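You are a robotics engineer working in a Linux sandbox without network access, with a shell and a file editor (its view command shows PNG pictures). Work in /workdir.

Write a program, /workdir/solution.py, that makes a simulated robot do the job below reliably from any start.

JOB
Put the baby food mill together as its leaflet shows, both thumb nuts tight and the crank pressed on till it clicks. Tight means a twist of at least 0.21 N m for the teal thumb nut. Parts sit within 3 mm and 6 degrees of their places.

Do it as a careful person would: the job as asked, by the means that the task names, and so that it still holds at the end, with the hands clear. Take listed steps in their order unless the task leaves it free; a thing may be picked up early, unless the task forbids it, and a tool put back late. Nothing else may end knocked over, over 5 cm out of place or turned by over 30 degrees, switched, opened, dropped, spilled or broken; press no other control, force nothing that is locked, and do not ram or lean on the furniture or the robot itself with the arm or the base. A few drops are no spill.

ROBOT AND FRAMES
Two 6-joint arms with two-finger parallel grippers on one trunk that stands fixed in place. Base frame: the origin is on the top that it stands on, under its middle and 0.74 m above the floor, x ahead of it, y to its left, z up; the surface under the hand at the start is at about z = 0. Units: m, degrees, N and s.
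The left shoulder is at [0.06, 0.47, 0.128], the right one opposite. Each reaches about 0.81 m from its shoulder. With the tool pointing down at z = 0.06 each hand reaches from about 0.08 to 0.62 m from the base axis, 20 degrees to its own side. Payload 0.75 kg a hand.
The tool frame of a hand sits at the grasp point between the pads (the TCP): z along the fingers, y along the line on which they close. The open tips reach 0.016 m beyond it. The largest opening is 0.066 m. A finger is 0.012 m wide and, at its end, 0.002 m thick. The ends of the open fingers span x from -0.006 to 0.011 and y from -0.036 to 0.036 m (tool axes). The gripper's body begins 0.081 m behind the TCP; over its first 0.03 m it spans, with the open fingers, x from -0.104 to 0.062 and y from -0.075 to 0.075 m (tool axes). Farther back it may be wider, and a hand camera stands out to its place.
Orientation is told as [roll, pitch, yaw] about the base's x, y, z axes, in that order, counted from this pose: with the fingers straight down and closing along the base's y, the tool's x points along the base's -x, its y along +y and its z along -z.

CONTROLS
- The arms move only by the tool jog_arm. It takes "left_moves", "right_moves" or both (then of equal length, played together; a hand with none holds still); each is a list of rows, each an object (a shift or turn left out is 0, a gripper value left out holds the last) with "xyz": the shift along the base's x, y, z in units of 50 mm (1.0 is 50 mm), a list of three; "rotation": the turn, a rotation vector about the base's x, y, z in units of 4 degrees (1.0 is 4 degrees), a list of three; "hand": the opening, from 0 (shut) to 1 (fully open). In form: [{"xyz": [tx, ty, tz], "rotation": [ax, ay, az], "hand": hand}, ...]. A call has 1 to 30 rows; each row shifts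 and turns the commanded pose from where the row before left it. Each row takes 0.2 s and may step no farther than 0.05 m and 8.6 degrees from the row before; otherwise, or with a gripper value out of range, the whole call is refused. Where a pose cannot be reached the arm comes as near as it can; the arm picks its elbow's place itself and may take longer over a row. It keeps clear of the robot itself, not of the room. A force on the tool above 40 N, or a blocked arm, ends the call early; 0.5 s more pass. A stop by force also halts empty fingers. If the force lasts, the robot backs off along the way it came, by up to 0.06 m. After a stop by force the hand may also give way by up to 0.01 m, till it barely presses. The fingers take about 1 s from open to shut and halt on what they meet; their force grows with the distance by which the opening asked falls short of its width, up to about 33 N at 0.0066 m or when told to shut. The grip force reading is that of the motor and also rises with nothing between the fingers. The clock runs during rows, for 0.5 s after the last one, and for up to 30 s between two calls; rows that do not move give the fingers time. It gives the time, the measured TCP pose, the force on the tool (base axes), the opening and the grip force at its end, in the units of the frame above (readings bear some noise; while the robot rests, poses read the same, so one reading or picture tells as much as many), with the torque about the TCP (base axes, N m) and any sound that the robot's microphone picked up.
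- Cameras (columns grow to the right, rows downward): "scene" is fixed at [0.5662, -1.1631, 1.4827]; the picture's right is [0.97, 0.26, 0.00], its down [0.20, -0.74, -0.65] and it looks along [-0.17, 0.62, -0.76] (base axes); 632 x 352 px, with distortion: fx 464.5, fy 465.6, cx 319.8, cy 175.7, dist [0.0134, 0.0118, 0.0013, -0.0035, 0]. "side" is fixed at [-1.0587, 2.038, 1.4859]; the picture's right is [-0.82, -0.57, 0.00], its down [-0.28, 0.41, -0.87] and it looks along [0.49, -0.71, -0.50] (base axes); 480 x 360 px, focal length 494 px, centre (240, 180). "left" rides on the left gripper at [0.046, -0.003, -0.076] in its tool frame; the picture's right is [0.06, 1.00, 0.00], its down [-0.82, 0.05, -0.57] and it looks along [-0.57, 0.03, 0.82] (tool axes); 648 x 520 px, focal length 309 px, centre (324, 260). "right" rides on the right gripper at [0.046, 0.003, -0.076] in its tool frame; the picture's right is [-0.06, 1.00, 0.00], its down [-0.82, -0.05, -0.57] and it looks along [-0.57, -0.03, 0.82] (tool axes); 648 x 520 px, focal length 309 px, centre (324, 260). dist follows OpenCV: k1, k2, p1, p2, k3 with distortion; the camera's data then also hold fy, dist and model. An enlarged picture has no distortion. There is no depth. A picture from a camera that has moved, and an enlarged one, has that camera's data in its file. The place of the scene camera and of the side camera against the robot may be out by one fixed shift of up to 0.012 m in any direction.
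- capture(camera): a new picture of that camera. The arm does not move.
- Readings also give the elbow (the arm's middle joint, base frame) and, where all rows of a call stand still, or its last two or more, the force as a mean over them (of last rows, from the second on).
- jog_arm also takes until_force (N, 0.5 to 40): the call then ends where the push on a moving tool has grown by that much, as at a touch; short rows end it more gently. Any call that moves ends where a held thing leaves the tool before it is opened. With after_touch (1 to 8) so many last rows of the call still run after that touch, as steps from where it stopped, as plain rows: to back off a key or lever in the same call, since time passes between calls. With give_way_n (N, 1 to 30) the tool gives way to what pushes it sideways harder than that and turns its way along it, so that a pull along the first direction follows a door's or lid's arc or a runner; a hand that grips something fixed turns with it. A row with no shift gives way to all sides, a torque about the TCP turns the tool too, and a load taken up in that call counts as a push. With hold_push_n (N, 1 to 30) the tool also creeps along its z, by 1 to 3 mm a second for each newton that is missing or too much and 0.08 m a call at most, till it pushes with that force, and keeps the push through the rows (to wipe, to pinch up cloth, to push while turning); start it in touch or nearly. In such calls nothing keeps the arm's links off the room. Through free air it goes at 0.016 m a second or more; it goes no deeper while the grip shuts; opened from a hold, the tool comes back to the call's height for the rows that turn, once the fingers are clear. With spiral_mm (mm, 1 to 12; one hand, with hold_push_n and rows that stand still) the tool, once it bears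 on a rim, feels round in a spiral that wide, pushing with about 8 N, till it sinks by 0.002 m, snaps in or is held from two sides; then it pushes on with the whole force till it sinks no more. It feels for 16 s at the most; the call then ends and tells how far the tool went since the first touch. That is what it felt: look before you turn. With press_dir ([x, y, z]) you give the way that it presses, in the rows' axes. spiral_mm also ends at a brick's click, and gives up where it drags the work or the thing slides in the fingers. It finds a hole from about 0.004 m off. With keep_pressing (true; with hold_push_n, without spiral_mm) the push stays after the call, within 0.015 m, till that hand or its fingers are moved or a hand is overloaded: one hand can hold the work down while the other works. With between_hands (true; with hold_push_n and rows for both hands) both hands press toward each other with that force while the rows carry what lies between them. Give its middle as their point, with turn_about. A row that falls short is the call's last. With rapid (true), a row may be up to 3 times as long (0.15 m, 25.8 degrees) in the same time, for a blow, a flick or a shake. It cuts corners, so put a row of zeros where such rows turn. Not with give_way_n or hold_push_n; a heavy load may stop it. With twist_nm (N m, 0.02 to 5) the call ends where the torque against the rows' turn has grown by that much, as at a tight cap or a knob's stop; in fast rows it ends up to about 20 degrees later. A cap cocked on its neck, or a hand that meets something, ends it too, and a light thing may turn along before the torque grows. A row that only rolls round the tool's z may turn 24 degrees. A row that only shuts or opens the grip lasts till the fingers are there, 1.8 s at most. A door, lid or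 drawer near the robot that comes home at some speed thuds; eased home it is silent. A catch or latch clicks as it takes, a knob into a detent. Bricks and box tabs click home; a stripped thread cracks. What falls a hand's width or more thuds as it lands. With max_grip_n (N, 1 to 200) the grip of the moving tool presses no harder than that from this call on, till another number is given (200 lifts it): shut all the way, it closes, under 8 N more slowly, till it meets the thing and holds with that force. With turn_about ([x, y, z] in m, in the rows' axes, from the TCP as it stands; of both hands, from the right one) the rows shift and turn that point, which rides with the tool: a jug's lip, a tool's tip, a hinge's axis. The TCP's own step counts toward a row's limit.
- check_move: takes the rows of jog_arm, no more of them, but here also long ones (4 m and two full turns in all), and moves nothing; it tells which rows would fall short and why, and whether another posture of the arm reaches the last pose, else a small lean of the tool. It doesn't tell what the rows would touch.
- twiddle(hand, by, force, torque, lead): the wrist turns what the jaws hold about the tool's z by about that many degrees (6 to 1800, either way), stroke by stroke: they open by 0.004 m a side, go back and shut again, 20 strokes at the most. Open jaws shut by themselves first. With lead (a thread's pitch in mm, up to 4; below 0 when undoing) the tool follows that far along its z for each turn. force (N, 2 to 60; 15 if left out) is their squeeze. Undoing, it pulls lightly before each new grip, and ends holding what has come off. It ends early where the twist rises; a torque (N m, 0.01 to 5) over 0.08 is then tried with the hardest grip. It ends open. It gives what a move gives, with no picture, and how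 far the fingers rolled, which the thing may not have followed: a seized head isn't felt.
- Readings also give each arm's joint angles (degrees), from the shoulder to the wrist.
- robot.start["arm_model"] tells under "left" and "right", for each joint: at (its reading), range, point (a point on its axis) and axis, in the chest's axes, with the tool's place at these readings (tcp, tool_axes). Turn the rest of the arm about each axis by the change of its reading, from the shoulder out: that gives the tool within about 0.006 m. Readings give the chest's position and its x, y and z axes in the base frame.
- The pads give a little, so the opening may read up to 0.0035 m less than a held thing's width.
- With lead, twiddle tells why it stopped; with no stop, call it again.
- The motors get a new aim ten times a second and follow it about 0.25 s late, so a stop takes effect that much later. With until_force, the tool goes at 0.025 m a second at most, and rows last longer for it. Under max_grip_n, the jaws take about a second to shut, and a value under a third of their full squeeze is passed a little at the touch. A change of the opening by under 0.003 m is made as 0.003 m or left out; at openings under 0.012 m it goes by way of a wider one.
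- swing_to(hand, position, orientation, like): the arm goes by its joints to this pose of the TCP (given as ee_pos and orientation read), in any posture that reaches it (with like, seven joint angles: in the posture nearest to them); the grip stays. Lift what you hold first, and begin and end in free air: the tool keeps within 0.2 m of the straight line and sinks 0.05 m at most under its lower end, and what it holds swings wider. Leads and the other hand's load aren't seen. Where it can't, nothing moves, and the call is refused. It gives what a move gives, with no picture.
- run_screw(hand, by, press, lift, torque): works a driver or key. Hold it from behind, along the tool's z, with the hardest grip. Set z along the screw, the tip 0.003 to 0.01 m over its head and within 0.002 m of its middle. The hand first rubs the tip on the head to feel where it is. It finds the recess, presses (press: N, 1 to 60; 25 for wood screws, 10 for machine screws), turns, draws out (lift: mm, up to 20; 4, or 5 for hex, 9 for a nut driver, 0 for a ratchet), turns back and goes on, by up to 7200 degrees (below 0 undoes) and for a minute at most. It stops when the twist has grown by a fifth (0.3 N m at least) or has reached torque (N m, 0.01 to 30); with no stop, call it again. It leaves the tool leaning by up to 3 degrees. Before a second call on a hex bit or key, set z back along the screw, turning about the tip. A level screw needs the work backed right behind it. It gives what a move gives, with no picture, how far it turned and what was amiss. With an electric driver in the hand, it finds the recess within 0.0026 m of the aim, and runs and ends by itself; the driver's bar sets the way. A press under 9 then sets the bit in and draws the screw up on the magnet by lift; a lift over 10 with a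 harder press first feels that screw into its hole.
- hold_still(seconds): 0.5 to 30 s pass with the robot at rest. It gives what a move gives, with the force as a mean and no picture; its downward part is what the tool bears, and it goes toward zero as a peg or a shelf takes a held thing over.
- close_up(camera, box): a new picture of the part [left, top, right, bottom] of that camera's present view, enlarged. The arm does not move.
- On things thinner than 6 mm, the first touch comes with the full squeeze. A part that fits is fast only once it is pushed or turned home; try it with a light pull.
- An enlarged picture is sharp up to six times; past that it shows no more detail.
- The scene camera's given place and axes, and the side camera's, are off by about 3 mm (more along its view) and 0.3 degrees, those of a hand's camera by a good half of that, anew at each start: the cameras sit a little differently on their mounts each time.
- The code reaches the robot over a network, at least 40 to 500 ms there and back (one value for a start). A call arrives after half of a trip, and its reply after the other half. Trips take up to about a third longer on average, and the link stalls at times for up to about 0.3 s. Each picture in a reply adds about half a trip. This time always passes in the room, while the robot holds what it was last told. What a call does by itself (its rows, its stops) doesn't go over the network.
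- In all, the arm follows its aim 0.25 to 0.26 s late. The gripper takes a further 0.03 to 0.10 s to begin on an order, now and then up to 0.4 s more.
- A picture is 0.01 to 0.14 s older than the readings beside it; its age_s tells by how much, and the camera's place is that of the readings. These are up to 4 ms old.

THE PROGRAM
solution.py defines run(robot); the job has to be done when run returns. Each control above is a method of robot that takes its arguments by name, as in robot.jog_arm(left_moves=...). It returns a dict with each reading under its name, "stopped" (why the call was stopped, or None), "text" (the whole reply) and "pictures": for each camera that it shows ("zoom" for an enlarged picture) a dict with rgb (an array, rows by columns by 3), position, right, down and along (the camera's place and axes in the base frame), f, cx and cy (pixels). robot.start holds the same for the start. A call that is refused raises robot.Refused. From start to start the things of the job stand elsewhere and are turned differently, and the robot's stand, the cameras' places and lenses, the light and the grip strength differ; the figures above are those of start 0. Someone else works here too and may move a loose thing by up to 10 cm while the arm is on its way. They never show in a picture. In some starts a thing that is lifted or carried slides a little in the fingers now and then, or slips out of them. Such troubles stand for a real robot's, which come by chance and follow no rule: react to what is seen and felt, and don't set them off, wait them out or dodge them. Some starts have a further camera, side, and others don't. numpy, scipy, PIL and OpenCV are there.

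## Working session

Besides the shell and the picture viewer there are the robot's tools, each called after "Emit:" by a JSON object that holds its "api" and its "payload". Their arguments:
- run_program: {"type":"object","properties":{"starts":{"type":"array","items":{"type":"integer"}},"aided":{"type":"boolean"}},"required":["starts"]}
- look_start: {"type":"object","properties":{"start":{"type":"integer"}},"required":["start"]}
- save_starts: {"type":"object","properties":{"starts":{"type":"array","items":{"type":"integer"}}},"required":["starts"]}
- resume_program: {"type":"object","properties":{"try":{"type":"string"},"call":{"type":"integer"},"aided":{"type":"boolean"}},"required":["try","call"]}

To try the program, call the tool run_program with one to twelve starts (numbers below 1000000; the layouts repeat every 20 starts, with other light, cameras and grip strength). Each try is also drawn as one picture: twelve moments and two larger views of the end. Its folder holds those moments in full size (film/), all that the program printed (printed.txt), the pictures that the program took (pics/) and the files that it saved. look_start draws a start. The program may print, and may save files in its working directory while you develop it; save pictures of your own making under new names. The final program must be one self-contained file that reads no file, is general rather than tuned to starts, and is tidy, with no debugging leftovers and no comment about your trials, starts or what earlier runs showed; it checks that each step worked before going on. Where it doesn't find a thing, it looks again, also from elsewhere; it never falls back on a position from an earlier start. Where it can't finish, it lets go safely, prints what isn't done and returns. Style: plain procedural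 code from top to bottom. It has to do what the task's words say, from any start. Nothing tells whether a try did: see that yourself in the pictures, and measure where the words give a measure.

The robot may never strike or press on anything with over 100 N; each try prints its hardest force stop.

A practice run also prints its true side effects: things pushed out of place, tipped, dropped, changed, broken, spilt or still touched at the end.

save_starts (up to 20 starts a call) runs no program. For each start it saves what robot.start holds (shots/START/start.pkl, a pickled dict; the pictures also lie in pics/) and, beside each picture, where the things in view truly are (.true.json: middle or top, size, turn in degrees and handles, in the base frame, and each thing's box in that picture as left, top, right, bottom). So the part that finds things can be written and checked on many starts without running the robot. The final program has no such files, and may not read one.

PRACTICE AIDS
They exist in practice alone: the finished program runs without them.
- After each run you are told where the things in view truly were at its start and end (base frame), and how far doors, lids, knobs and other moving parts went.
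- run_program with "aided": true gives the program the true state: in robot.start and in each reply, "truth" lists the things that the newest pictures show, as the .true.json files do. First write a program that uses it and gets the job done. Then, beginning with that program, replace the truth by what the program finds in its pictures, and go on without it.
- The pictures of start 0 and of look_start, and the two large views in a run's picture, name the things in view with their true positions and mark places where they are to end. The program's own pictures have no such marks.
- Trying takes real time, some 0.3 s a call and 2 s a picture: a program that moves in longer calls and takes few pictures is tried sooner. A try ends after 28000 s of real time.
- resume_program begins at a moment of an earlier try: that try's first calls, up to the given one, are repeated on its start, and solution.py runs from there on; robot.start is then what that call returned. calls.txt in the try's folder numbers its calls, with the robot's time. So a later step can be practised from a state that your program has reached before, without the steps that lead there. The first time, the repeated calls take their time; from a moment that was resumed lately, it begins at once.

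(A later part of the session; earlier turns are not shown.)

```bash
cd /workdir; cat src/d_arm.py src/e_room.py
```

```text
# ---------------------------------------------------------------- the arms

HANDS = ('left', 'right')
SIDE = {'left': 1, 'right': -1}
OTHER = {'left': 'right', 'right': 'left'}
JOINTS = [0, 1, 3, 4, 5, 6]
EASY = np.array([[-175, -104, 18, -110, 12, -175], [175, 70, 158, 110, 126, 175]])[:, :, None]
OPEN = 66
state = {}
arms = {}


class Trouble(Exception):
    """A step did not go as it should."""


def call(control, **arguments):
    reply = getattr(state['robot'], control)(**arguments)
    if 'left_ee_pos' in reply:
        state['reply'] = reply
    state['heard'] += str(reply.get('heard', ''))
    return reply


def set_up(robot):
    state.update(robot=robot, reply=robot.start, heard='', watching=False)
    chest = frame(robot.start['chest position'], np.array(robot.start['chest axes']).T)
    for hand in HANDS:
        model = robot.start['arm_model'][hand]
        u, _, vt = np.linalg.svd(np.array(model['tool_axes']).T)
        arms[hand] = dict(at=np.radians(model['at'])[JOINTS], limits=np.radians(np.clip(np.array(model['range'])[JOINTS], *EASY)),
                          axes=unit(np.array(model['axis'])[JOINTS]) @ chest[:3, :3].T,
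                          points=apply(chest, model['point'])[JOINTS], tool=chest @ frame(model['tcp'], u @ vt),
                          offsets=np.zeros(6), footing=np.eye(4), base=np.eye(4), mount=np.eye(4), fingers=np.zeros(6),
                          trim=np.zeros(6), gains=np.ones(3), held=None)
        straight, _, points = chain(hand, np.zeros(6))
        upper, fore, reach = np.diff(np.vstack([points[[1, 2, 4]], straight[:3, 3]]), axis=0)
        arms[hand]['links'] = (*np.linalg.norm([upper, fore, reach], axis=1), atan2(upper[0], upper[2]))
        view = view_of(robot.start['pictures'][hand])
        arms[hand].update(lens=inv(read_pose(hand)) @ view['camera'], size=view['size'], f=view['f'], command=joints(hand))


def chain(hand, q):
    """The tool's pose for these joint angles, its Jacobian and the joints' places."""
    arm, T, axes, points = arms[hand], np.eye(4), [], []
    for axis, point, change in zip(arm['axes'], arm['points'], q - arm['at']):
        axes.append(T[:3, :3] @ axis)
        points.append(T[:3, :3] @ point + T[:3, 3])
        R = cv2.Rodrigues(axis * change)[0]
        T = T @ frame(point - R @ point, R)
    T, axes, points = T @ arm['tool'], np.array(axes), np.array(points)
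    return T, np.r_[np.cross(axes, T[:3, 3] - points).T, axes.T], points


def read_pose(hand):
    axes = Rotation.from_euler('xyz', state['reply'][hand + '_orientation'], degrees=True).as_matrix()
    return frame(state['reply'][hand + '_ee_pos'], axes) @ DOWN


def joints(hand, read=None):
    """The joint angles, made finer with a reading of the tool's pose."""
    q = np.radians(state['reply'][hand + '_joint angles'])[JOINTS]
    T, J, _ = chain(hand, q)
    return q + np.linalg.solve(J.T @ J + 1e-5 * np.eye(6), J.T @ gap(T, read_pose(hand) if read is None else read))


def tool(hand, q=None):
    """Where the tool truly is, by the calibration."""
    q = joints(hand) if q is None else q
    return arms[hand]['base'] @ chain(hand, q + arms[hand]['offsets'])[0]


def opening(hand):
    return int(round(state['reply'][hand + '_grip_width'] / MM))


def rough_posture(hand, pose, margin=6):
    """Joint readings that put the tool within a millimetre or two of this pose, or None where the arm cannot get there with ease."""
    arm = arms[hand]
    goal = inv(arm['base']) @ pose
    upper, fore, reach, crook = arm['links']
    x, y, z = goal[:3, 3] - reach * goal[:3, 2] - arm['points'][1]
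    bend = (x * x + y * y + z * z - upper ** 2 - fore ** 2) / (2 * upper * fore)
    if abs(bend) > 1:
        return None
    bend, bearing = acos(bend), atan2(y, x)
    lean = atan2(hypot(x, y), z) - atan2(fore * sin(bend), upper + fore * cos(bend))
    R = motion((0, 0, 0, 0, -lean - bend, 0))[:3, :3] @ motion((0, 0, 0, 0, 0, -bearing))[:3, :3] @ goal[:3, :3]
    mirror = -SIDE[hand]
    q = np.array([mirror * bearing, lean - crook, bend + crook, mirror * atan2(R[1, 2], R[0, 2]),
                  atan2(hypot(R[0, 2], R[1, 2]), R[2, 2]), mirror * atan2(R[2, 1], -R[2, 0])]) - arm['offsets']
    return q if np.minimum(q - arm['limits'][:, 0], arm['limits'][:, 1] - q).min() > margin * np.pi / 180 else None


def posture(hand, pose, margin=1):
    """The same, made exact."""
    q = rough_posture(hand, pose, margin)
    for _ in () if q is None else range(2):
        T, J, _ = chain(hand, q + arms[hand]['offsets'])
        q = q + np.linalg.solve(J.T @ J + 1e-5 * np.eye(6), J.T @ gap(T, inv(arms[hand]['base']) @ pose))
    return q


def lag(hand, q, direction):
    """How far the command has to lead each joint: by its sag and, in the direction of travel, by its friction."""
    T, J, points = chain(hand, q)
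    centres = np.array([points[1] + points[2], points[2] + points[4], points[4] + T[:3, 3]]) / 2
    load = np.array([sum(J[3:, j] @ np.cross(centre - points[j], UP * weight)
                         for last, centre, weight in zip((1, 2, 4), centres, (7.8, 7.5, 7.5)) if j <= last) for j in range(6)])
    friction = np.array([0.12, 0.06, 0.05, 0.13, 0.13, 0.08]) + 0.1 * np.abs(load)
    return np.radians(np.array([0, 0.14, 0.13, 0.5, 0.3, 0]) * load + direction * friction) + arms[hand]['trim']


def send(hand, path, **options):
    """Command these joint angles one after the other, as rows of the tool. Tells whether all were carried out."""
    arm, rows, ends = arms[hand], [], [arms[hand]['command']]
    for q in path:
        start = ends[-1]
        step = gap(chain(hand, start)[0], chain(hand, q)[0])
        count = int(max(np.linalg.norm(step[:3]) / 0.047, np.degrees(np.linalg.norm(step[3:])) / 8.2)) + 1
        for k in range(1, count + 1):
            ends.append(start + (q - start) * k / count)
            step = gap(chain(hand, ends[-2])[0], chain(hand, ends[-1])[0])
            rows.append({'xyz': (step[:3] / 0.05).tolist(), 'rotation': (np.degrees(step[3:]) / 4).tolist()})
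    for first in range(0, len(rows), 30):
        reply = call('jog_arm', **{hand + '_moves': rows[first:first + 30]}, **options)
        arm['command'] = ends[min(first + 30, len(rows))]
        if reply['stopped'] or 'out of reach' in reply['text']:
            arm['command'] = joints(hand) + lag(hand, joints(hand), 0)
            return False
    return True


def spaced(hand, start, end, speed):
    """Joint angles from start to end, a row's step apart, easing in and out."""
    poses = [chain(hand, start + (end - start) * s)[0] for s in np.linspace(0, 1, 5)]
    steps = np.array([gap(a, b) for a, b in zip(poses, poses[1:])]) * 4
    count = int(np.ceil(max(np.linalg.norm(steps[:, :3], axis=1).max() / (0.2 * speed),
                            np.degrees(np.linalg.norm(steps[:, 3:], axis=1).max()) / 7)))
    pace = np.ones(max(count, 1)) if count < 4 else np.r_[0.35, 0.7, np.ones(count - 2), 0.7, 0.35]
    return [start + (end - start) * s for s in np.cumsum(pace) / pace.sum()]


def drive(hand, path, learn=0.3):
    """Follow the joint angles, taking up the joints' play on the way and letting it go at the end."""
    before = [joints(hand)] * 3 + path
    aims = [q + lag(hand, q, np.clip((q - past) / np.radians(0.06), -1, 1)) for q, past in zip(path, before)]
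    done = send(hand, aims + [aims[-1], path[-1] + lag(hand, path[-1], 0)])
    if done:
        arms[hand]['trim'] = np.clip(arms[hand]['trim'] + learn * (path[-1] - joints(hand)), -0.012, 0.012)
    return done


def glide(hand, pose, speed=0.06, learn=0.3, within=(9, 9)):
    """Move the tool in a straight line, and nudge it until it is within so many millimetres of the pose, sideways and in height.

    Gives what is left of the way: a shift and a rotation vector."""
    start, path = tool(hand), [joints(hand)]
    step = gap(start, pose)
    count = int(max(np.linalg.norm(step[:3]) / (0.2 * speed), np.degrees(np.linalg.norm(step[3:])) / 5)) + 1
    for k in range(1, count + 1):
        path.append(posture(hand, nudged(start, step * k / count), 0))
        if path[-1] is None or abs(path[-1][5] - path[-2][5]) > 1:
            raise Trouble(f'the {hand} arm is at the end of its reach')
    drive(hand, path[1:], learn)
    for _ in range(3):
        miss = gap(tool(hand), pose)[:3]
        off = np.array([np.hypot(*miss[:2]), abs(miss[2])]) / MM
        if np.any(off > within) and off.max() < 8:
            J = chain(hand, joints(hand))[1][:3]
            ease = J * (0.3, 1, 0.05, 1, 1, 0)
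            send(hand, [arms[hand]['command'] + ease.T @ np.linalg.solve(J @ ease.T, np.clip(miss, -3 * MM, 3 * MM) * (off > within)[[0, 0, 1]])])
    return gap(tool(hand), pose)


def pointing(position, yaw=0, pitch=0, roll=0):
    return frame(position) @ turn('z', yaw) @ turn('y', pitch) @ turn('x', roll) @ DOWN


def grip(hand, width, force=200):
    call('jog_arm', **{hand + '_moves': [{'hand': min(width / OPEN, 1)}]}, max_grip_n=force)


# ---------------------------------------------------------------- keeping clear

# The stand's pose and the parts on it, the kinds still wanted, the things that lie about, where the last part was seen,
# the poses of a hand that have come to nothing and how often the present step has failed.
world = dict(stand=None, fitted=[], wanted=[], loose=[], trays=[], last=np.zeros(3), failed=[], setbacks=0)
SWERVES = np.array([(x, y, z) for z in (0, 0.04, 0.09, 0.15, 0.22)
                    for x, y in ((0, 0), (-0.07, 0), (0.07, 0), (-0.14, 0), (0.14, 0), (0, 0.1), (0, -0.1))])


def mill(pose=None):
    """The stand and what has been put on it, as kinds and poses."""
    pose = world['stand'] if pose is None else pose
    return [] if pose is None else [(kind, pose @ seat) for kind, seat in [('stand', np.eye(4))] + world['fitted']]


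def bodies(things):
    return [(MESHES[kind], pose) for kind, pose in things]


def lying(but=None):
    return [(thing['kind'], thing['pose']) for thing in world['loose'] if thing is not but]


def carried(hands=HANDS):
    return [(arms[hand]['held']['kind'], tool(hand) @ arms[hand]['held']['grip']) for hand in hands if arms[hand]['held']]


@lru_cache(None)
def trunk():
    """Points on the robot's mast and on the feet of its arms, with the room that it keeps round them."""
    drums = [(np.zeros(3), 50, 600)] + [(arms[hand]['points'][0] * (1, 1, 0), r, h) for hand in HANDS for r, h in ((119, 90), (70, 170))]
    return np.vstack([at + cloud_of(solid(lathe('other', [(0, 0), (r, 0), (r, h), (0, h)], sides=16)), 12 * MM) for at, r, h in drums])


def scenery(but=None):
    """Points on all that stands still."""
    return np.vstack([trunk()] + [apply(pose, cloud(kind)) for kind, pose in mill() + lying(but) + world['trays']])


def obstacles(hand):
    """Points on all that this hand has to keep clear of."""
    other = OTHER[hand]
    places = chain(other, joints(other))[2]
    forearm = np.linspace(places[2], places[4], 20)[:, None] + 0.04 * np.r_[np.eye(3), -np.eye(3)]
    return np.vstack([scenery(), apply(tool(other), hand_cloud()), forearm.reshape(-1, 3)]
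                     + [apply(pose, cloud(kind)) for kind, pose in carried([other])])


def floor(points):
    """The height of the table or tray under each point."""
    height = np.zeros(len(points))
    for _, pose in world['trays']:
        height[np.all(np.abs(apply(inv(pose), points)[:, :2]) < TRAY_HALF, 1)] = TRAY_FLOOR
    return height


def room_ahead(points):
    """How far the points stay short of the leaflet and the pillar, which stand behind the work."""
    if world['stand'] is None:
        return 0.46 - points[:, 0]
    x, y, z = (points - world['stand'][:3, 3]).T
    leaflet = np.max([0.18 + 0.7 * z - x, -0.11 - y, y - 0.36], 0)
    return np.minimum(leaflet, np.max([0.23 - x, -0.31 - y, y + 0.1], 0))


def boxed(points, low, high):
    """Those of the points, given as columns, that lie in a box."""
    for axis in (2, 0, 1):
        points = points[:, (points[axis] > low[axis]) & (points[axis] < high[axis])]
    return points


def clearance(pose, width, points, load=()):
    """The room round a hand at this pose, and round the shells of its load; 30 mm at the most."""
    shells = hand_model(width)['shells'] + list(load)
    corners = np.vstack([shell[0] for shell in shells])
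    placed = apply(pose, corners)
    margins = np.concatenate([np.full(len(shell[0]), shell[2]) for shell in shells])
    least = min(0.03, (np.minimum(2 * (placed[:, 2] - floor(placed) + MM), room_ahead(placed)) - margins).min())
    local = boxed(pose[:3, :3].T @ (points - pose[:3, 3]).T, corners.min(0) - 0.035, corners.max(0) + 0.035)
    for corners, planes, margin in shells:
        close = boxed(local, corners.min(0) - max(least, 0) - margin, corners.max(0) + max(least, 0) + margin)
        least = min(least, (planes[:, :3] @ close + planes[:, 3:]).max(0).min(initial=1) - margin)
    return least


def shifted(hand, q, shift):
    """Joint angles for the tool so shifted, and drawn in towards the shoulder as far as the reach demands."""
    pose = tool(hand, q)
    inward = unit((arms[hand]['points'][1] - pose[:3, 3]) * (1, 1, 0))
    for pull in (0, 0.03, 0.07, 0.12) if np.any(shift) else ():
        there = posture(hand, frame(shift + inward * pull) @ pose)
        if there is not None and abs(there[5] - q[5]) < 1:
            return there
    return q


def travel(hand, goal):
    """Take the arm to these joint angles, over or round whatever is in the way."""
    if goal is None:
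        raise Trouble(f'the {hand} arm is at the end of its reach')
    arms[hand]['base'] = arms[hand]['footing']
    start, points, held = joints(hand), obstacles(hand), arms[hand]['held']
    load = [shell_of(apply(held['grip'], MESHES[held['kind']]['points']), 0)] if held else []
    ends = [(tool(hand, q), clearance(tool(hand, q), opening(hand), points, load)) for q in (start, goal)]

    def spare(a, b, least=-1):
        """How much more room there is than needed on the way from a to b; the search stops below the least."""
        path, room = spaced(hand, a, b, 0.16), 0
        for q in path[3::4] + path[1::4] + path[::2] + [(p + q) / 2 for p, q in zip([a] + path, path)]:
            pose = tool(hand, q)
            needed = min(had + 0.3 * np.linalg.norm(gap(pose, end) * (1, 1, 0.3, 0.1, 0.1, 0.1)) - 2 * MM for end, had in ends)
            room = min(room, clearance(pose, opening(hand), points, load) - min(0.02, needed))
            if room < least:
                break
        return room

    @lru_cache(None)
    def leg(end, number):
        q = shifted(hand, (start, goal)[end], SWERVES[number])
        return q, spare((start, goal)[end], q, -0.012) if number else 0

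    best = (-0.013, None)
    for pair in sorted(product(range(len(SWERVES)), repeat=2), key=lambda pair: np.abs(SWERVES[list(pair)] * (1.5, 1.5, 1)).sum()):
        (first, out), (last, back) = leg(0, pair[0]), leg(1, pair[1])
        if min(out, back) > best[0] + MM:
            room = min(out, back, spare(first, last, best[0] + MM))
            best = (room, [start, first, last, goal]) if room > best[0] + MM else best
        if best[0] >= -MM:
            break
    if best[1] is None:
        raise Trouble(f'the {hand} hand finds no free way')
    if not drive(hand, [q for a, b in zip(best[1], best[1][1:]) if a is not b for q in spaced(hand, a, b, 0.16)], learn=0):
        raise Trouble(f'the {hand} hand was stopped on its way')


def park(hand):
    pose = pointing((0.24, 0.36 * SIDE[hand], 0.26), -30 * SIDE[hand])
    if np.linalg.norm(gap(tool(hand), pose)[:3]) > 0.02:
        travel(hand, posture(hand, pose))


def wake(hand):
    """Rise a little by an absolute order, after which the arm's command is known exactly."""
    q = shifted(hand, joints(hand), 0.03 * UP)
    pose = chain(hand, q)[0] @ DOWN
    try:
        call('swing_to', hand=hand, position=pose[:3, 3].tolist(),
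             orientation=Rotation.from_matrix(pose[:3, :3]).as_euler('xyz', degrees=True).tolist())
        arms[hand]['command'] = q
    except state['robot'].Refused:
        arms[hand]['command'] = joints(hand) + lag(hand, joints(hand), 0)
        drive(hand, spaced(hand, joints(hand), q, 0.06))


# ---------------------------------------------------------------- looking

def lens(hand):
    """The camera's pose in the tool frame."""
    return arms[hand]['mount'] @ arms[hand]['lens']


def look(hand, point=None, span=None):
    """A view from this hand: all of it, or enlarged to a span round a point."""
    size, f = arms[hand]['size'], arms[hand]['f']
    local = None if point is None else apply(inv(tool(hand) @ lens(hand)), point)
    share = 1 if point is None else max(span / max(local[2], 0.01) * f / size[1], 1 / 6)
    if share > 0.8:
        picture = call('capture', camera=hand)['pictures'][hand]
    else:
        half = size * share / 2
        spot = np.clip(size / 2 + f * local[:2] / local[2], half, size - half)
        picture = call('close_up', camera=hand, box=np.r_[spot - half, spot + half].round().astype(int).tolist())['pictures']['zoom']
    view = view_of(picture, arms[hand]['gains'])
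    q = joints(hand, view['camera'] @ inv(arms[hand]['lens']))
    view.update(hand=hand, q=q, tool=tool(hand, q), camera=tool(hand, q) @ lens(hand))
    view['hands'] = [(hand_model(opening(hand))['fingers'], view['tool']),
                     (hand_model(opening(OTHER[hand]))['whole'], tool(OTHER[hand]))]
    return view


def vantages(hand, point, distance, ways, more=np.zeros((0, 3))):
    """Joint angles from which the camera has the point in the free part of its picture.

    Each way is an elevation, a bearing away from the arm's own and a spin about the line of sight, in degrees."""
    points = np.vstack([obstacles(hand), more])
    bearing = np.degrees(np.arctan2(*(point - arms[hand]['points'][0])[1::-1]))
    for elevation, swing, spin in ways:
        sight = frame(point) @ turn('z', bearing + swing) @ turn('y', elevation - 90) @ DOWN @ frame((0, 0, -distance))
        pose = sight @ turn('z', spin) @ turn('y', 14) @ frame(-lens(hand)[:3, 3])
        q = posture(hand, pose, 6)
        if q is not None and clearance(pose, opening(hand), points) > 0.02:
            yield q


def face(hand, point, distance, elevations=(80, 68, 56, 45), swings=(0, 30, -30, 60, -60), spin=0):
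    """Bring the camera to look at the point. Tells whether it could."""
    ways = [(elevation, swing, spin) for elevation in elevations for swing in swings]
    for q in vantages(hand, np.asarray(point, float), distance, ways):
        travel(hand, q)
        return True
    return False


def on_plane(view, spots, height):
    through = rays(view, spots) @ view['camera'][:3, :3].T
    return view['camera'][:3, 3] + through * (height - view['camera'][2, 3]) / np.minimum(through[:, 2:], -1e-3)


def on_table(point):
    """Whether a part could lie here: not on the robot, not on the leaflet and not beyond the hands' reach."""
    behind = world['stand'] is not None and room_ahead(np.array([point * (1, 1, 0)]))[0] < 0
    on_robot = np.hypot(*point[:2]) < 0.06 or any(np.hypot(*(point - arms[hand]['points'][0])[:2]) < 0.105 for hand in HANDS)
    return -0.1 < point[0] < 0.62 and abs(point[1]) < 0.55 and not behind and not on_robot


def patches(view, kind, known):
    """Where patches of the kind's colour lie that the known things do not explain, the largest first."""
    wanted = view['maps'][COLOURS.index(KINDS[kind][0])] > 0.5
    wanted &= cv2.dilate(silhouette(view, bodies(known), KINDS[kind][0]) | silhouette(view, view['hands']), np.ones((9, 9))) == 0
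    _, labels, stats, spots = cv2.connectedComponentsWithStats(cv2.morphologyEx(wanted.astype(np.uint8), cv2.MORPH_CLOSE, np.ones((5, 5))))
    found = []
    for area, spot in sorted(zip(stats[1:, 4], spots[1:].tolist()), reverse=True):
        point = on_plane(view, spot, 0.015)[0]
        area *= (apply(inv(view['camera']), point)[2] / view['f']) ** 2
        if on_table(point) and 0.012 < area / extent(kind) ** 2 < 1.2:
            found.append(point)
    return found


def recognise(view, kind, point, known, doubt=(3, 6)):
    """The pose in which a part of this kind best explains the picture near the point, with a score up to one.

    doubt is that about its height (mm) and its lean (degrees)."""
    colour, is_round, downs = KINDS[kind]
    mesh, others = MESHES[kind], view['hands'] + bodies(known)
    shrink = int(np.clip(extent(kind) / 40 * view['f'] / np.linalg.norm(view['camera'][:3, 3] - point), 1, 8))
    votes = {}
    for name in [colour] + ['steel'] * (kind == 'paddle'):
        seen = view['maps'][COLOURS.index(name)] + 0.7 * gleam(view, name)
        free = 1 - (silhouette(view, view['hands']) | silhouette(view, bodies(known), name))
        votes[name] = np.pad(shrunk((2 * seen - 1) * free, shrink), 12)
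    guesses = []
    for number, down in enumerate(downs):
        for yaw in range(0, 1 if is_round and not down[0] else 360, 18):
            pose = turn('z', yaw) @ resting(kind, down)
            pose = frame((*(point - heart(kind, pose))[:2], 2 * MM)) @ pose
            masks = {name: shrunk(silhouette(view, [(mesh, pose)], name), shrink) for name in votes}
            x, y, w, h = cv2.boundingRect(np.uint8(sum(masks.values()) > 0))
            if w:
                fits = sum(cv2.matchTemplate(votes[name][y:y + h + 24, x:x + w + 24], masks[name][y:y + h, x:x + w], cv2.TM_CCORR)
                           for name in votes)
                _, score, _, shift = cv2.minMaxLoc(fits)
                spot = pixels(view, middle(kind, pose))
                a, b = on_plane(view, [spot, spot + shrink * (np.array(shift) - 12)], middle(kind, pose)[2])
                guesses.append((score, number, frame(b - a) @ pose))
    guesses.sort(key=lambda guess: -guess[0])
    tried, best = [], (0.0, None)
    for score, number, pose in guesses:
        if tried.count(number) < 2 and (score > 0.4 * guesses[0][0] or len(tried) < 3):
            tried.append(number)
            move, share, _ = fit([view], [(mesh, pose)], others, frame(middle(kind, pose)), (8, 8, doubt[0], doubt[1], doubt[1], 15),
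                                 max(4, extent(kind) / MM / 18), 400)
            score = share * overlap(view, kind, move @ pose, others) * (0.88 if number else 1)
            best = max(best, (score, move @ pose), key=lambda pair: pair[0])
    return best


def overlap(view, kind, pose, others):
    """How much of a part's own colour shows where it should, and no more of it just round about; from zero to one."""
    colour = COLOURS.index(KINDS[kind][0])
    flat = pixels(view, apply(pose, MESHES[kind]['points']))
    low, high = flat.min(0) - 0.12 * np.ptp(flat, axis=0), flat.max(0) + 0.12 * np.ptp(flat, axis=0)
    spots = np.stack(np.meshgrid(*np.linspace(np.maximum(low, 0), np.minimum(high, view['size'] - 1), 44).T), -1).reshape(-1, 2)
    spots = spots[np.all((spots >= 0) & (spots <= view['size'] - 1), 1)]
    _, colours, _, owner = cast(view, [(MESHES[kind], pose)] + others, spots)
    seen, shine = (image[tuple(spots.round().astype(int).T[::-1])] for image in (view['maps'][colour], gleam(view, KINDS[kind][0])))
    own = (owner == 0) & (colours == colour)
    return float(seen[own].sum() / max(np.sum(1 - shine[own]) + seen[owner < 0].sum(), 8))
```

```bash
cd /workdir; cat src/g_plan.py src/h_pick.py
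```

```text
# ---------------------------------------------------------------- choosing a grasp

ANY = tuple(range(0, 360, 15))
ACROSS = (0, 180)
TILTS = (0, 8, 16, 25, 35, 45, 55, 65, 80)

# Where the pads may take each kind: the point, the bearings about the part's axis, the cant of the hand (90 degrees to take
# a lying part by its ends), the width and the cost of this choice.
GRASPS = dict(
    cup=[((0, 0, 34), ANY, 0, 54, 0)],
    hopper=[((x, 0, 48), ACROSS, 0, 21, 0) for x in (-POST, POST)],
    sieve=[((0, 0, 12), ANY, 0, 14, 0)],
    paddle=[((0, 0, 45), ANY, 0, 8, 0), ((0, 0, 57), ANY, 0, 8, 0.3), ((0, 0, 34), ANY, 0, 8, 0.3)],
    sleeve=[((0, 0, 15), ANY, 0, 18, 0)] + [((0, 0, 12.5), ANY, cant, 25, 1) for cant in (-90, 90)],
    bridge=[((x, 0, 8), ACROSS, 0, 16, abs(x) / 25) for x in (-24, 24, -45, 45)],
    nut=[((0, 0, 11), ANY, 0, 29, 0)],
    crank=[((0, 0, 14), ACROSS, 0, 25, 0), ((36, 0, 35), ANY, 0, 16, 1)] + [((0, 0, 11.5), ANY, cant, 23, 0) for cant in (-90, 90)])
SQUEEZE = dict(cup=14)
DETOUR = 6


def effort(hand, pose, width, points, *shifts):
    """How awkward it is for the hand to be at this pose and to go by each of the shifts; infinite if it cannot."""
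    q = rough_posture(hand, pose) if pose[2, 2] < -0.15 else None
    ways = [q] if q is None else [rough_posture(hand, frame(shift) @ pose, 3) for shift in shifts]
    if any(way is None or abs(way[5] - q[5]) > 1 for way in ways):
        return np.inf
    elbow, roll, spin = np.degrees([min(way[2] for way in ways + [q]), q[3], q[5]])
    room = clearance(pose, width, points) / MM if elbow > 34 else 0
    cost = (max(0, 7 - room) / 2.5) ** 2 + (max(0, 80 - elbow) / 20) ** 2 + (roll / 60) ** 2 + (spin / 150) ** 2
    cost += 3 * sum(np.linalg.norm(pose[:3, 3] - other[:3, 3]) < 0.015 and np.linalg.norm(gap(pose, other)[3:]) < 0.35 for other in world['failed'])
    return cost if room > 1 else np.inf


def near(points, pose):
    return points[np.linalg.norm(points - pose[:3, 3], axis=1) < 0.3]


def best_goal(hand, grip_pose, width, goals, rise, points, memory):
    """Of the goals, each a cost and a pose for a part held thus, the easiest for the hand, with its whole cost."""
    best = (np.inf, None)
    for cost, goal in goals:
        if cost < best[0]:
            pose = goal @ inv(grip_pose)
            key = (hand, width, np.round(pose * 2000).astype(int).tobytes())
            if key not in memory:
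                memory[key] = effort(hand, pose, width + 8, points, rise * UP)
            best = min(best, (cost + memory[key], goal), key=lambda pair: pair[0])
    return best


@lru_cache(None)
def grasps(kind, up):
    """The grasps that come from above on a part whose own direction up is this, the cheapest first."""
    level = np.degrees(np.arctan2(up[1], up[0])) % 15 if np.hypot(up[0], up[1]) > 0.3 else 0
    tilts = (0,) if kind == 'nut' and up[2] > 0.9 else {sign * tilt for tilt in TILTS for sign in (1, -1)}
    found = []
    for (point, bearings, cant, width, cost), tilt in product(GRASPS[kind], tilts):
        for bearing in () if cant and tilt else bearings:
            axes = turn('z', bearing + level * (bearings is ANY)) @ turn('x', cant) @ turn('y', tilt) @ DOWN
            _, roll, slant = up @ axes[:3, :3]
            for depth, shallow in ((6, 0), (3.5, 0.8), (1.5, 2.5)) if slant < -0.3 and abs(roll) < 0.3 else ():
                grasp = frame(np.array(point) * MM) @ axes @ frame(np.array([-0.5 if kind == 'nut' else -PAD, 0, depth - TIP]) * MM)
                found.append((cost + shallow + (tilt / 40) ** 2 + 2 * (1 + slant) + 12 * roll ** 2, width, grasp))
    return sorted(found, key=lambda option: option[0])


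def choose(kind, pose, points, goals, rise, memory, limit=30):
    """The hand and the grasp that best take a part from this pose to one of the goals and to a height above it; or None."""
    here = np.vstack([near(points, pose), apply(pose, cloud(kind))])
    best = dict(cost=limit)
    for (cost, width, grasp), hand in product(grasps(kind, tuple(pose[2, :3].round(2))), HANDS):
        at, key = pose @ grasp, (hand, grasp.tobytes())
        for spread, narrow in ((min(width + 20, OPEN), 0), (width + 9, 1)):
            if cost + narrow + memory.get(key, goals[0][0]) < best['cost']:
                taking = cost + narrow + effort(hand, at, spread, here, 0.03 * UP, -0.06 * at[:3, 2])
                if key not in memory and taking + goals[0][0] < best['cost']:
                    memory[key] = best_goal(hand, inv(grasp), width, goals, rise, points, memory)[0]
                if taking + memory.get(key, np.inf) < best['cost']:
                    best = dict(cost=taking + memory[key], hand=hand, grasp=grasp, width=width, spread=spread)
    return best if 'hand' in best else None


def spun(kind, pose):
    """The goals that a pose stands for, as the part may be turned about the upright; the leaflet's way comes first."""
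    spins = sorted(ACROSS if kind in ON_POSTS else ANY, key=lambda spin: min(spin, 360 - spin))
    off = dict(paddle=lambda spin: min(spin % 180, -spin % 180), crank=lambda spin: min(spin, 360 - spin)).get(kind, lambda spin: 0)
    return [(np.sign(off(spin)) * 2 + off(spin) / 90, pose @ turn('z', spin)) for spin in spins]


def free_places(kind, down, points):
    """A few poses, each with its cost, in which a part can rest on the table or a tray with this side down."""
    attitude = resting(kind, down)
    radius = np.linalg.norm(apply(attitude, MESHES[kind]['points'])[:, :2], axis=1).max()
    points = points[::3]
    needed = np.where(points[:, 2] < 0.08, radius, 0.06)
    places, chosen = [], []
    for x, y in product(np.arange(0.1, 0.46, 0.015), np.arange(-0.3, 0.35, 0.015)):
        place = np.array([[x, y, 0]])
        room = min((np.hypot(*(points - place)[:, :2].T) - needed).min(), room_ahead(place)[0] - max(radius, 0.06))
        reach = max(np.hypot(*(place - arms[hand]['points'][0])[0, :2]) for hand in HANDS)
        if room > 0.005:
            places.append((max(0, 0.04 - room) / 0.02, max(0, reach - 0.5) / 0.03, place[0] + UP * floor(place)[0]))
    for cramped, _, place in sorted(places, key=lambda option: option[0] + option[1]):
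        if len(chosen) < 8 and all(np.linalg.norm(place - other[:3, 3] + attitude[:3, 3]) > 0.08 for _, other in chosen):
            chosen.append((cramped / 2, frame(place) @ attitude))
    return chosen


def swivelled(kind, pose, degrees):
    """The pose, turned about the upright through the part's middle."""
    centre = frame(middle(kind, pose))
    return centre @ turn('z', degrees) @ inv(centre) @ pose


def rim_under(thing):
    """Where a sleeve stands astride a tray's rim, on which it wedges: a frame at its foot, with x along the rim and y outwards."""
    for _, tray in world['trays'] if thing['kind'] == 'sleeve' and thing['pose'][2, 2] > 0.7 else ():
        x, y, _ = apply(inv(tray), thing['pose'][:3, 3])
        beyond = np.array([y, -x, -y, x]) - np.tile(TRAY_HALF[::-1] - 2 * MM, 2)
        if abs(beyond.max()) < 8 * MM:
            return frame(thing['pose'][:3, 3], (tray @ turn('z', 90 * beyond.argmax()))[:3, :3])
    return None


def plan_rocking(thing, rim, points):
    """A grasp along the rim, with the sways that lever first one wall of the sleeve off it and then the other."""
    best = dict(cost=np.inf)
    for hand, way, bearing, tilt in product(HANDS, ACROSS, (90, -90), (0, 20, -20)):
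        at = rim @ frame((0, 0, 8 * MM)) @ turn('z', bearing) @ turn('y', tilt) @ DOWN @ frame((-PAD * MM, 0, -TIP * MM))
        edge = rim @ turn('z', way) @ frame((9 * MM, 0, 0))
        sways = [raised(edge @ turn('y', lean) @ inv(edge), max(0, 18 - lean) * back * 0.3 * MM)
                 for back, leans in enumerate((range(8, 41, 4), (28, 20, 14, 8, 3, -2, -6))) for lean in leans]
        cost = abs(tilt) / 10 + sum(effort(hand, raised(pose, 6 * MM), width, points, 0.03 * UP)
                                    for pose, width in ((at, 38), (sways[8] @ at, 18), (sways[-1] @ at, 18)))
        if cost < best['cost']:
            best = dict(cost=cost, hand=hand, grasp=inv(thing['pose']) @ at, width=18, spread=38, sways=sways, rim=rim)
    return best if 'hand' in best else None


def plan_for(thing, goals, rise):
    """How to take a part. With it, where the part is better set down and taken anew, the goals for that."""
    kind, pose, points, memory = thing['kind'], thing['pose'], scenery(thing), {}
    if rim_under(thing) is not None:
        return plan_rocking(thing, rim_under(thing), points), None
    direct = choose(kind, pose, points, goals, rise, memory)
    limit = direct['cost'] - DETOUR if direct else 30
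    sides = [down for down in KINDS[kind][2] if abs(unit(down)[2]) < 0.5 and (pose[2, 2] < 0.7 or kind == 'crank')]
    stops = []
    for down in ([] if kind == 'crank' or pose[2, 2] < -0.5 else [-UP]) + sorted(sides, key=lambda down: down @ pose[2, :3])[:1]:
        alike_all_round = down[2] == -1 and kind not in ON_POSTS
        for cost, place in free_places(kind, down, points) if limit > 2 else ():
            for spin in range(0, 360, 360 if alike_all_round else 30):
                enough = min([limit, 16] + [stop[0] + 3 for stop in stops])
                onward = choose(kind, swivelled(kind, place, spin), points, goals, rise, memory, enough - cost)
                if onward or pose[2, 2] < -0.5:
                    stops += [(cost + (onward['cost'] if onward else 16), swivelled(kind, place, spin + more))
                              for more in (ANY if alike_all_round else (0,))]
    stops = sorted(stops, key=lambda stop: stop[0])[:120]
    detour = choose(kind, pose, points, stops, 0.03, {}, limit) if stops else None
    return (detour, stops) if detour else (direct, None)


# ---------------------------------------------------------------- taking and setting down

# Elevations and bearings from which a part may be looked at; each pair is another side of it.
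ASPECTS = [((62, 72, 52), (0, 30, -30, 60, -60)), ((50, 40, 75), (45, -45, 20, -20)), ((66, 80, 50), (-60, 60, -95, 95, 0))]


def forget(thing):
    world['loose'] = [other for other in world['loose'] if other is not thing]


def close_look(hand, kind, pose):
    return look(hand, middle(kind, pose), 1.3 * extent(kind) + 0.02)


def inspect(thing):
    """Look closely at a part that was seen before, and note just how it lies. Tells whether it is still there."""
    kind, point = thing['kind'], middle(thing['kind'], thing['pose'])
    first, distance = world['setbacks'] % len(ASPECTS), 0.15 + 0.6 * extent(kind)
    for hand in sorted(HANDS, key=lambda hand: -point[1] * SIDE[hand]):
        park(OTHER[hand])
        for elevations, swings in ASPECTS[first:] + ASPECTS[:first]:
            if face(hand, point, distance, elevations, swings) or face(hand, point, 1.4 * distance, elevations, swings):
                view = close_look(hand, kind, thing['pose'])
                places = patches(view, kind, mill())[:1] + [heart(kind, thing['pose'])]
                score, pose = max([recognise(view, kind, place, mill()) for place in places], key=lambda pair: pair[0])
                if score > max(0.35, 0.5 - 0.05 * world['setbacks']):
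                    thing.update(pose=pose, score=score)
                    return True
                take_stock(look(hand))
                if not any(other is thing for other in world['loose']):
                    return False
    forget(thing)
    return False


def find(kind, towards):
    """A loose part of this kind, freshly seen; of several, the one nearest to a point."""
    places = [(hand, (x, y * SIDE[hand])) for y in (0.08, 0.28, 0.45) for x in (0.15, 0.3, 0.43) for hand in HANDS]
    for _ in range(40):
        things = [thing for thing in world['loose'] if thing['kind'] == kind]
        if things:
            thing = min(things, key=lambda thing: np.linalg.norm(thing['pose'][:3, 3] - towards) + max(0, 0.75 - thing['score']) * 3)
            if inspect(thing):
                return thing
        elif places:
            hand, place = min(places, key=lambda pair: np.linalg.norm(pair[1] - world['last'][:2]))
            places.remove((hand, place))
            park(OTHER[hand])
            for view in sweep(hand, [place]):
                take_stock(view)
    raise Trouble(f'the {kind} is nowhere to be seen')


def sharpen(hand, thing):
    """Refine where a part lies, as the hand comes near it."""
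    kind, pose = thing['kind'], thing['pose']
    view = close_look(hand, kind, pose)
    others = view['hands'] + bodies(mill() + lying(thing))
    move, share, _ = fit([view], bodies([(kind, pose)]), others, frame(middle(kind, pose)), (3, 3, 2, 1.5, 1.5, 3), 5)
    if share * overlap(view, kind, move @ pose, others) < min(0.4, 0.55 * thing['score']):
        raise Trouble(f'the {kind} is not where it was')
    thing['pose'] = move @ pose


def holds(hand):
    held = arms[hand]['held']
    return held is not None and abs(opening(hand) - held['width']) < 5


def see_load(hand, views, strict=True):
    """Measure how the part sits in the fingers, in which it may have slid or swung. Gives its pose."""
    held = arms[hand]['held']
    if not holds(hand):
        raise Trouble(f"the {held['kind']} has left the fingers")
    kind, pose = held['kind'], tool(hand) @ held['grip']
    others = [(hand_model(opening(hand))['fingers'], tool(hand))] + bodies(mill())
    pads = tool(hand) @ frame((PAD * MM, 0, (TIP - 4) * MM))
    small = extent(kind) < 0.06
    depth, lean = 3 if len(views) > 1 else 0.2 if small else 1, 0.02 if small else 2
    guesses = [(0, pose, 4, lean), (0.02, tool(hand) @ held['taken'], 4, lean), (0.04, pose, 9, lean)]
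    for drop, swing in ((5, 0), (0, 6), (0, -6), (10, 0), (0, 14), (0, -14), (0, 25), (0, -25), (0, 40), (0, -40)):
        guesses.append((0.1 + abs(swing) / 300, raised(pads @ turn('y', swing) @ inv(pads) @ pose, -drop * MM), 4, 2))
    best = (0, pose)
    for doubt, guess, search, lean in guesses:
        if best[0] + 2 * doubt < 0.85:
            move, share, _ = fit(views, bodies([(kind, guess)]), others, pads @ turn('y', -35), (3, 1.5, depth, lean, lean, lean), search)
            best = max(best, (share - doubt, move @ guess), key=lambda pair: pair[0])
    if best[0] > 0.4:
        held['grip'] = inv(tool(hand)) @ best[1]
    elif strict:
        raise Trouble(f'the {kind} does not sit in the fingers as it should')
    return tool(hand) @ held['grip']


def work_loose(hand, plan):
    """Rock the held part slowly off the rim, and see that the tray stays behind as it is lifted."""
    gripped = tool(hand)
    for sway in plan['sways']:
        glide(hand, sway @ gripped, 0.03, 0)
        call('hold_still', seconds=7)
    glide(hand, raised(gripped, 0.04), learn=0)
    view = look(hand)
    beside = [[(x * MM, y * MM, 4 * MM) for x in (-65, -55, -45, 45, 55, 65)] for y in (-6, 8)]
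    spots = pixels(view, apply(view['tool'] @ inv(gripped) @ plan['rim'], beside)).astype(np.float32)
    inside, outside = cv2.remap(view['maps'][COLOURS.index('tray')], spots, None, cv2.INTER_LINEAR).mean(1)
    if inside - outside > 0.6:
        glide(hand, gripped, learn=0)
        let_go(hand)
        raise Trouble('the sleeve is still wedged on the tray')
    arms[hand]['held']['grip'] = inv(tool(hand)) @ raised(tool(hand) @ arms[hand]['held']['grip'], 2 * MM)


def pick(thing, plan):
    hand, grasp, kind = plan['hand'], plan['grasp'], thing['kind']
    world['failed'].append(thing['pose'] @ grasp)
    park(OTHER[hand])
    grip(hand, plan['spread'])
    travel(hand, posture(hand, thing['pose'] @ grasp @ frame((0, 0, -0.06))))
    for back in (0.022, 0):
        sharpen(hand, thing)
        miss = glide(hand, thing['pose'] @ grasp @ frame((0, 0, -back)), learn=0.3 * (back > 0), within=(9, 9) if back else (0.9, 1.3))
    if np.linalg.norm(miss[:3]) > 4 * MM:
        raise Trouble(f'the fingers do not get round the {kind}')
    taken = inv(tool(hand)) @ thing['pose']
    arms[hand]['held'] = dict(kind=kind, width=plan['width'], grip=taken, taken=taken, home=thing['pose'])
    world['last'] = thing['pose'][:3, 3]
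    grip(hand, 0, SQUEEZE.get(kind, 200))
    if not holds(hand):
        raise Trouble(f'the fingers have missed the {kind}')
    forget(thing)
    if 'sways' in plan:
        work_loose(hand, plan)
    else:
        glide(hand, raised(tool(hand), 0.03), learn=0)
    see_load(hand, [look(hand)])
    world['failed'].pop()


def let_go(hand, width=0, back=0.03):
    """Open the fingers a little and draw them off what they held."""
    grip(hand, max(opening(hand) + 11, width))
    arms[hand]['held'] = None
    glide(hand, tool(hand) @ frame((0, 0, -back)))


def carry_to(hand, goals, height):
    """Bring the held part over the easiest of the goals. Gives that goal."""
    held = arms[hand]['held']
    goal = best_goal(hand, held['grip'], held['width'], goals, height, scenery(), {})[1]
    if goal is None:
        raise Trouble(f"the {held['kind']} is held so that it cannot be put in place")
    travel(hand, posture(hand, raised(goal, height) @ inv(held['grip'])))
    return goal


def set_down(hand, goals):
    held = arms[hand]['held']
    goal = carry_to(hand, goals, 0.02)
    see_load(hand, [look(hand)], strict=False)
    for height in (4 * MM, -1 * MM):
        glide(hand, raised(goal, height) @ inv(held['grip']), 0.04, 0.3 * (height > 0), (9, 2))
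    world['loose'].append(dict(kind=held['kind'], pose=goal, score=0.9))
    world['last'] = goal[:3, 3]
    let_go(hand)


def put_aside(hand):
    """Set the held part down on a free place."""
    kind = arms[hand]['held']['kind']
    places = free_places(kind, KINDS[kind][2][2] if kind == 'crank' else -UP, scenery())
    set_down(hand, [(cost, swivelled(kind, place, spin)) for cost, place in places for spin in ANY])


def put_back(hand):
    """Set the held part down where and how it was taken."""
    held = arms[hand]['held']
    pose = held['home'] @ inv(held['taken'])
    sag = (apply(held['home'], cloud(held['kind'])) - apply(pose @ held['grip'], cloud(held['kind'])))[:, 2].max()
    travel(hand, posture(hand, raised(pose, 0.03)))
    glide(hand, raised(pose, max(sag, 0)))
    world['last'] = held['home'][:3, 3]
    let_go(hand)


def put_here(hand):
    """Take the held part straight down until something bears it, and leave it there."""
    kind, pose = carried([hand])[0]
    below = shifted(hand, joints(hand), -UP * apply(pose, cloud(kind))[:, 2].min())
    send(hand, [below + lag(hand, below, 0)], until_force=8)
    world['last'] = tool(hand)[:3, 3]
    let_go(hand)
```

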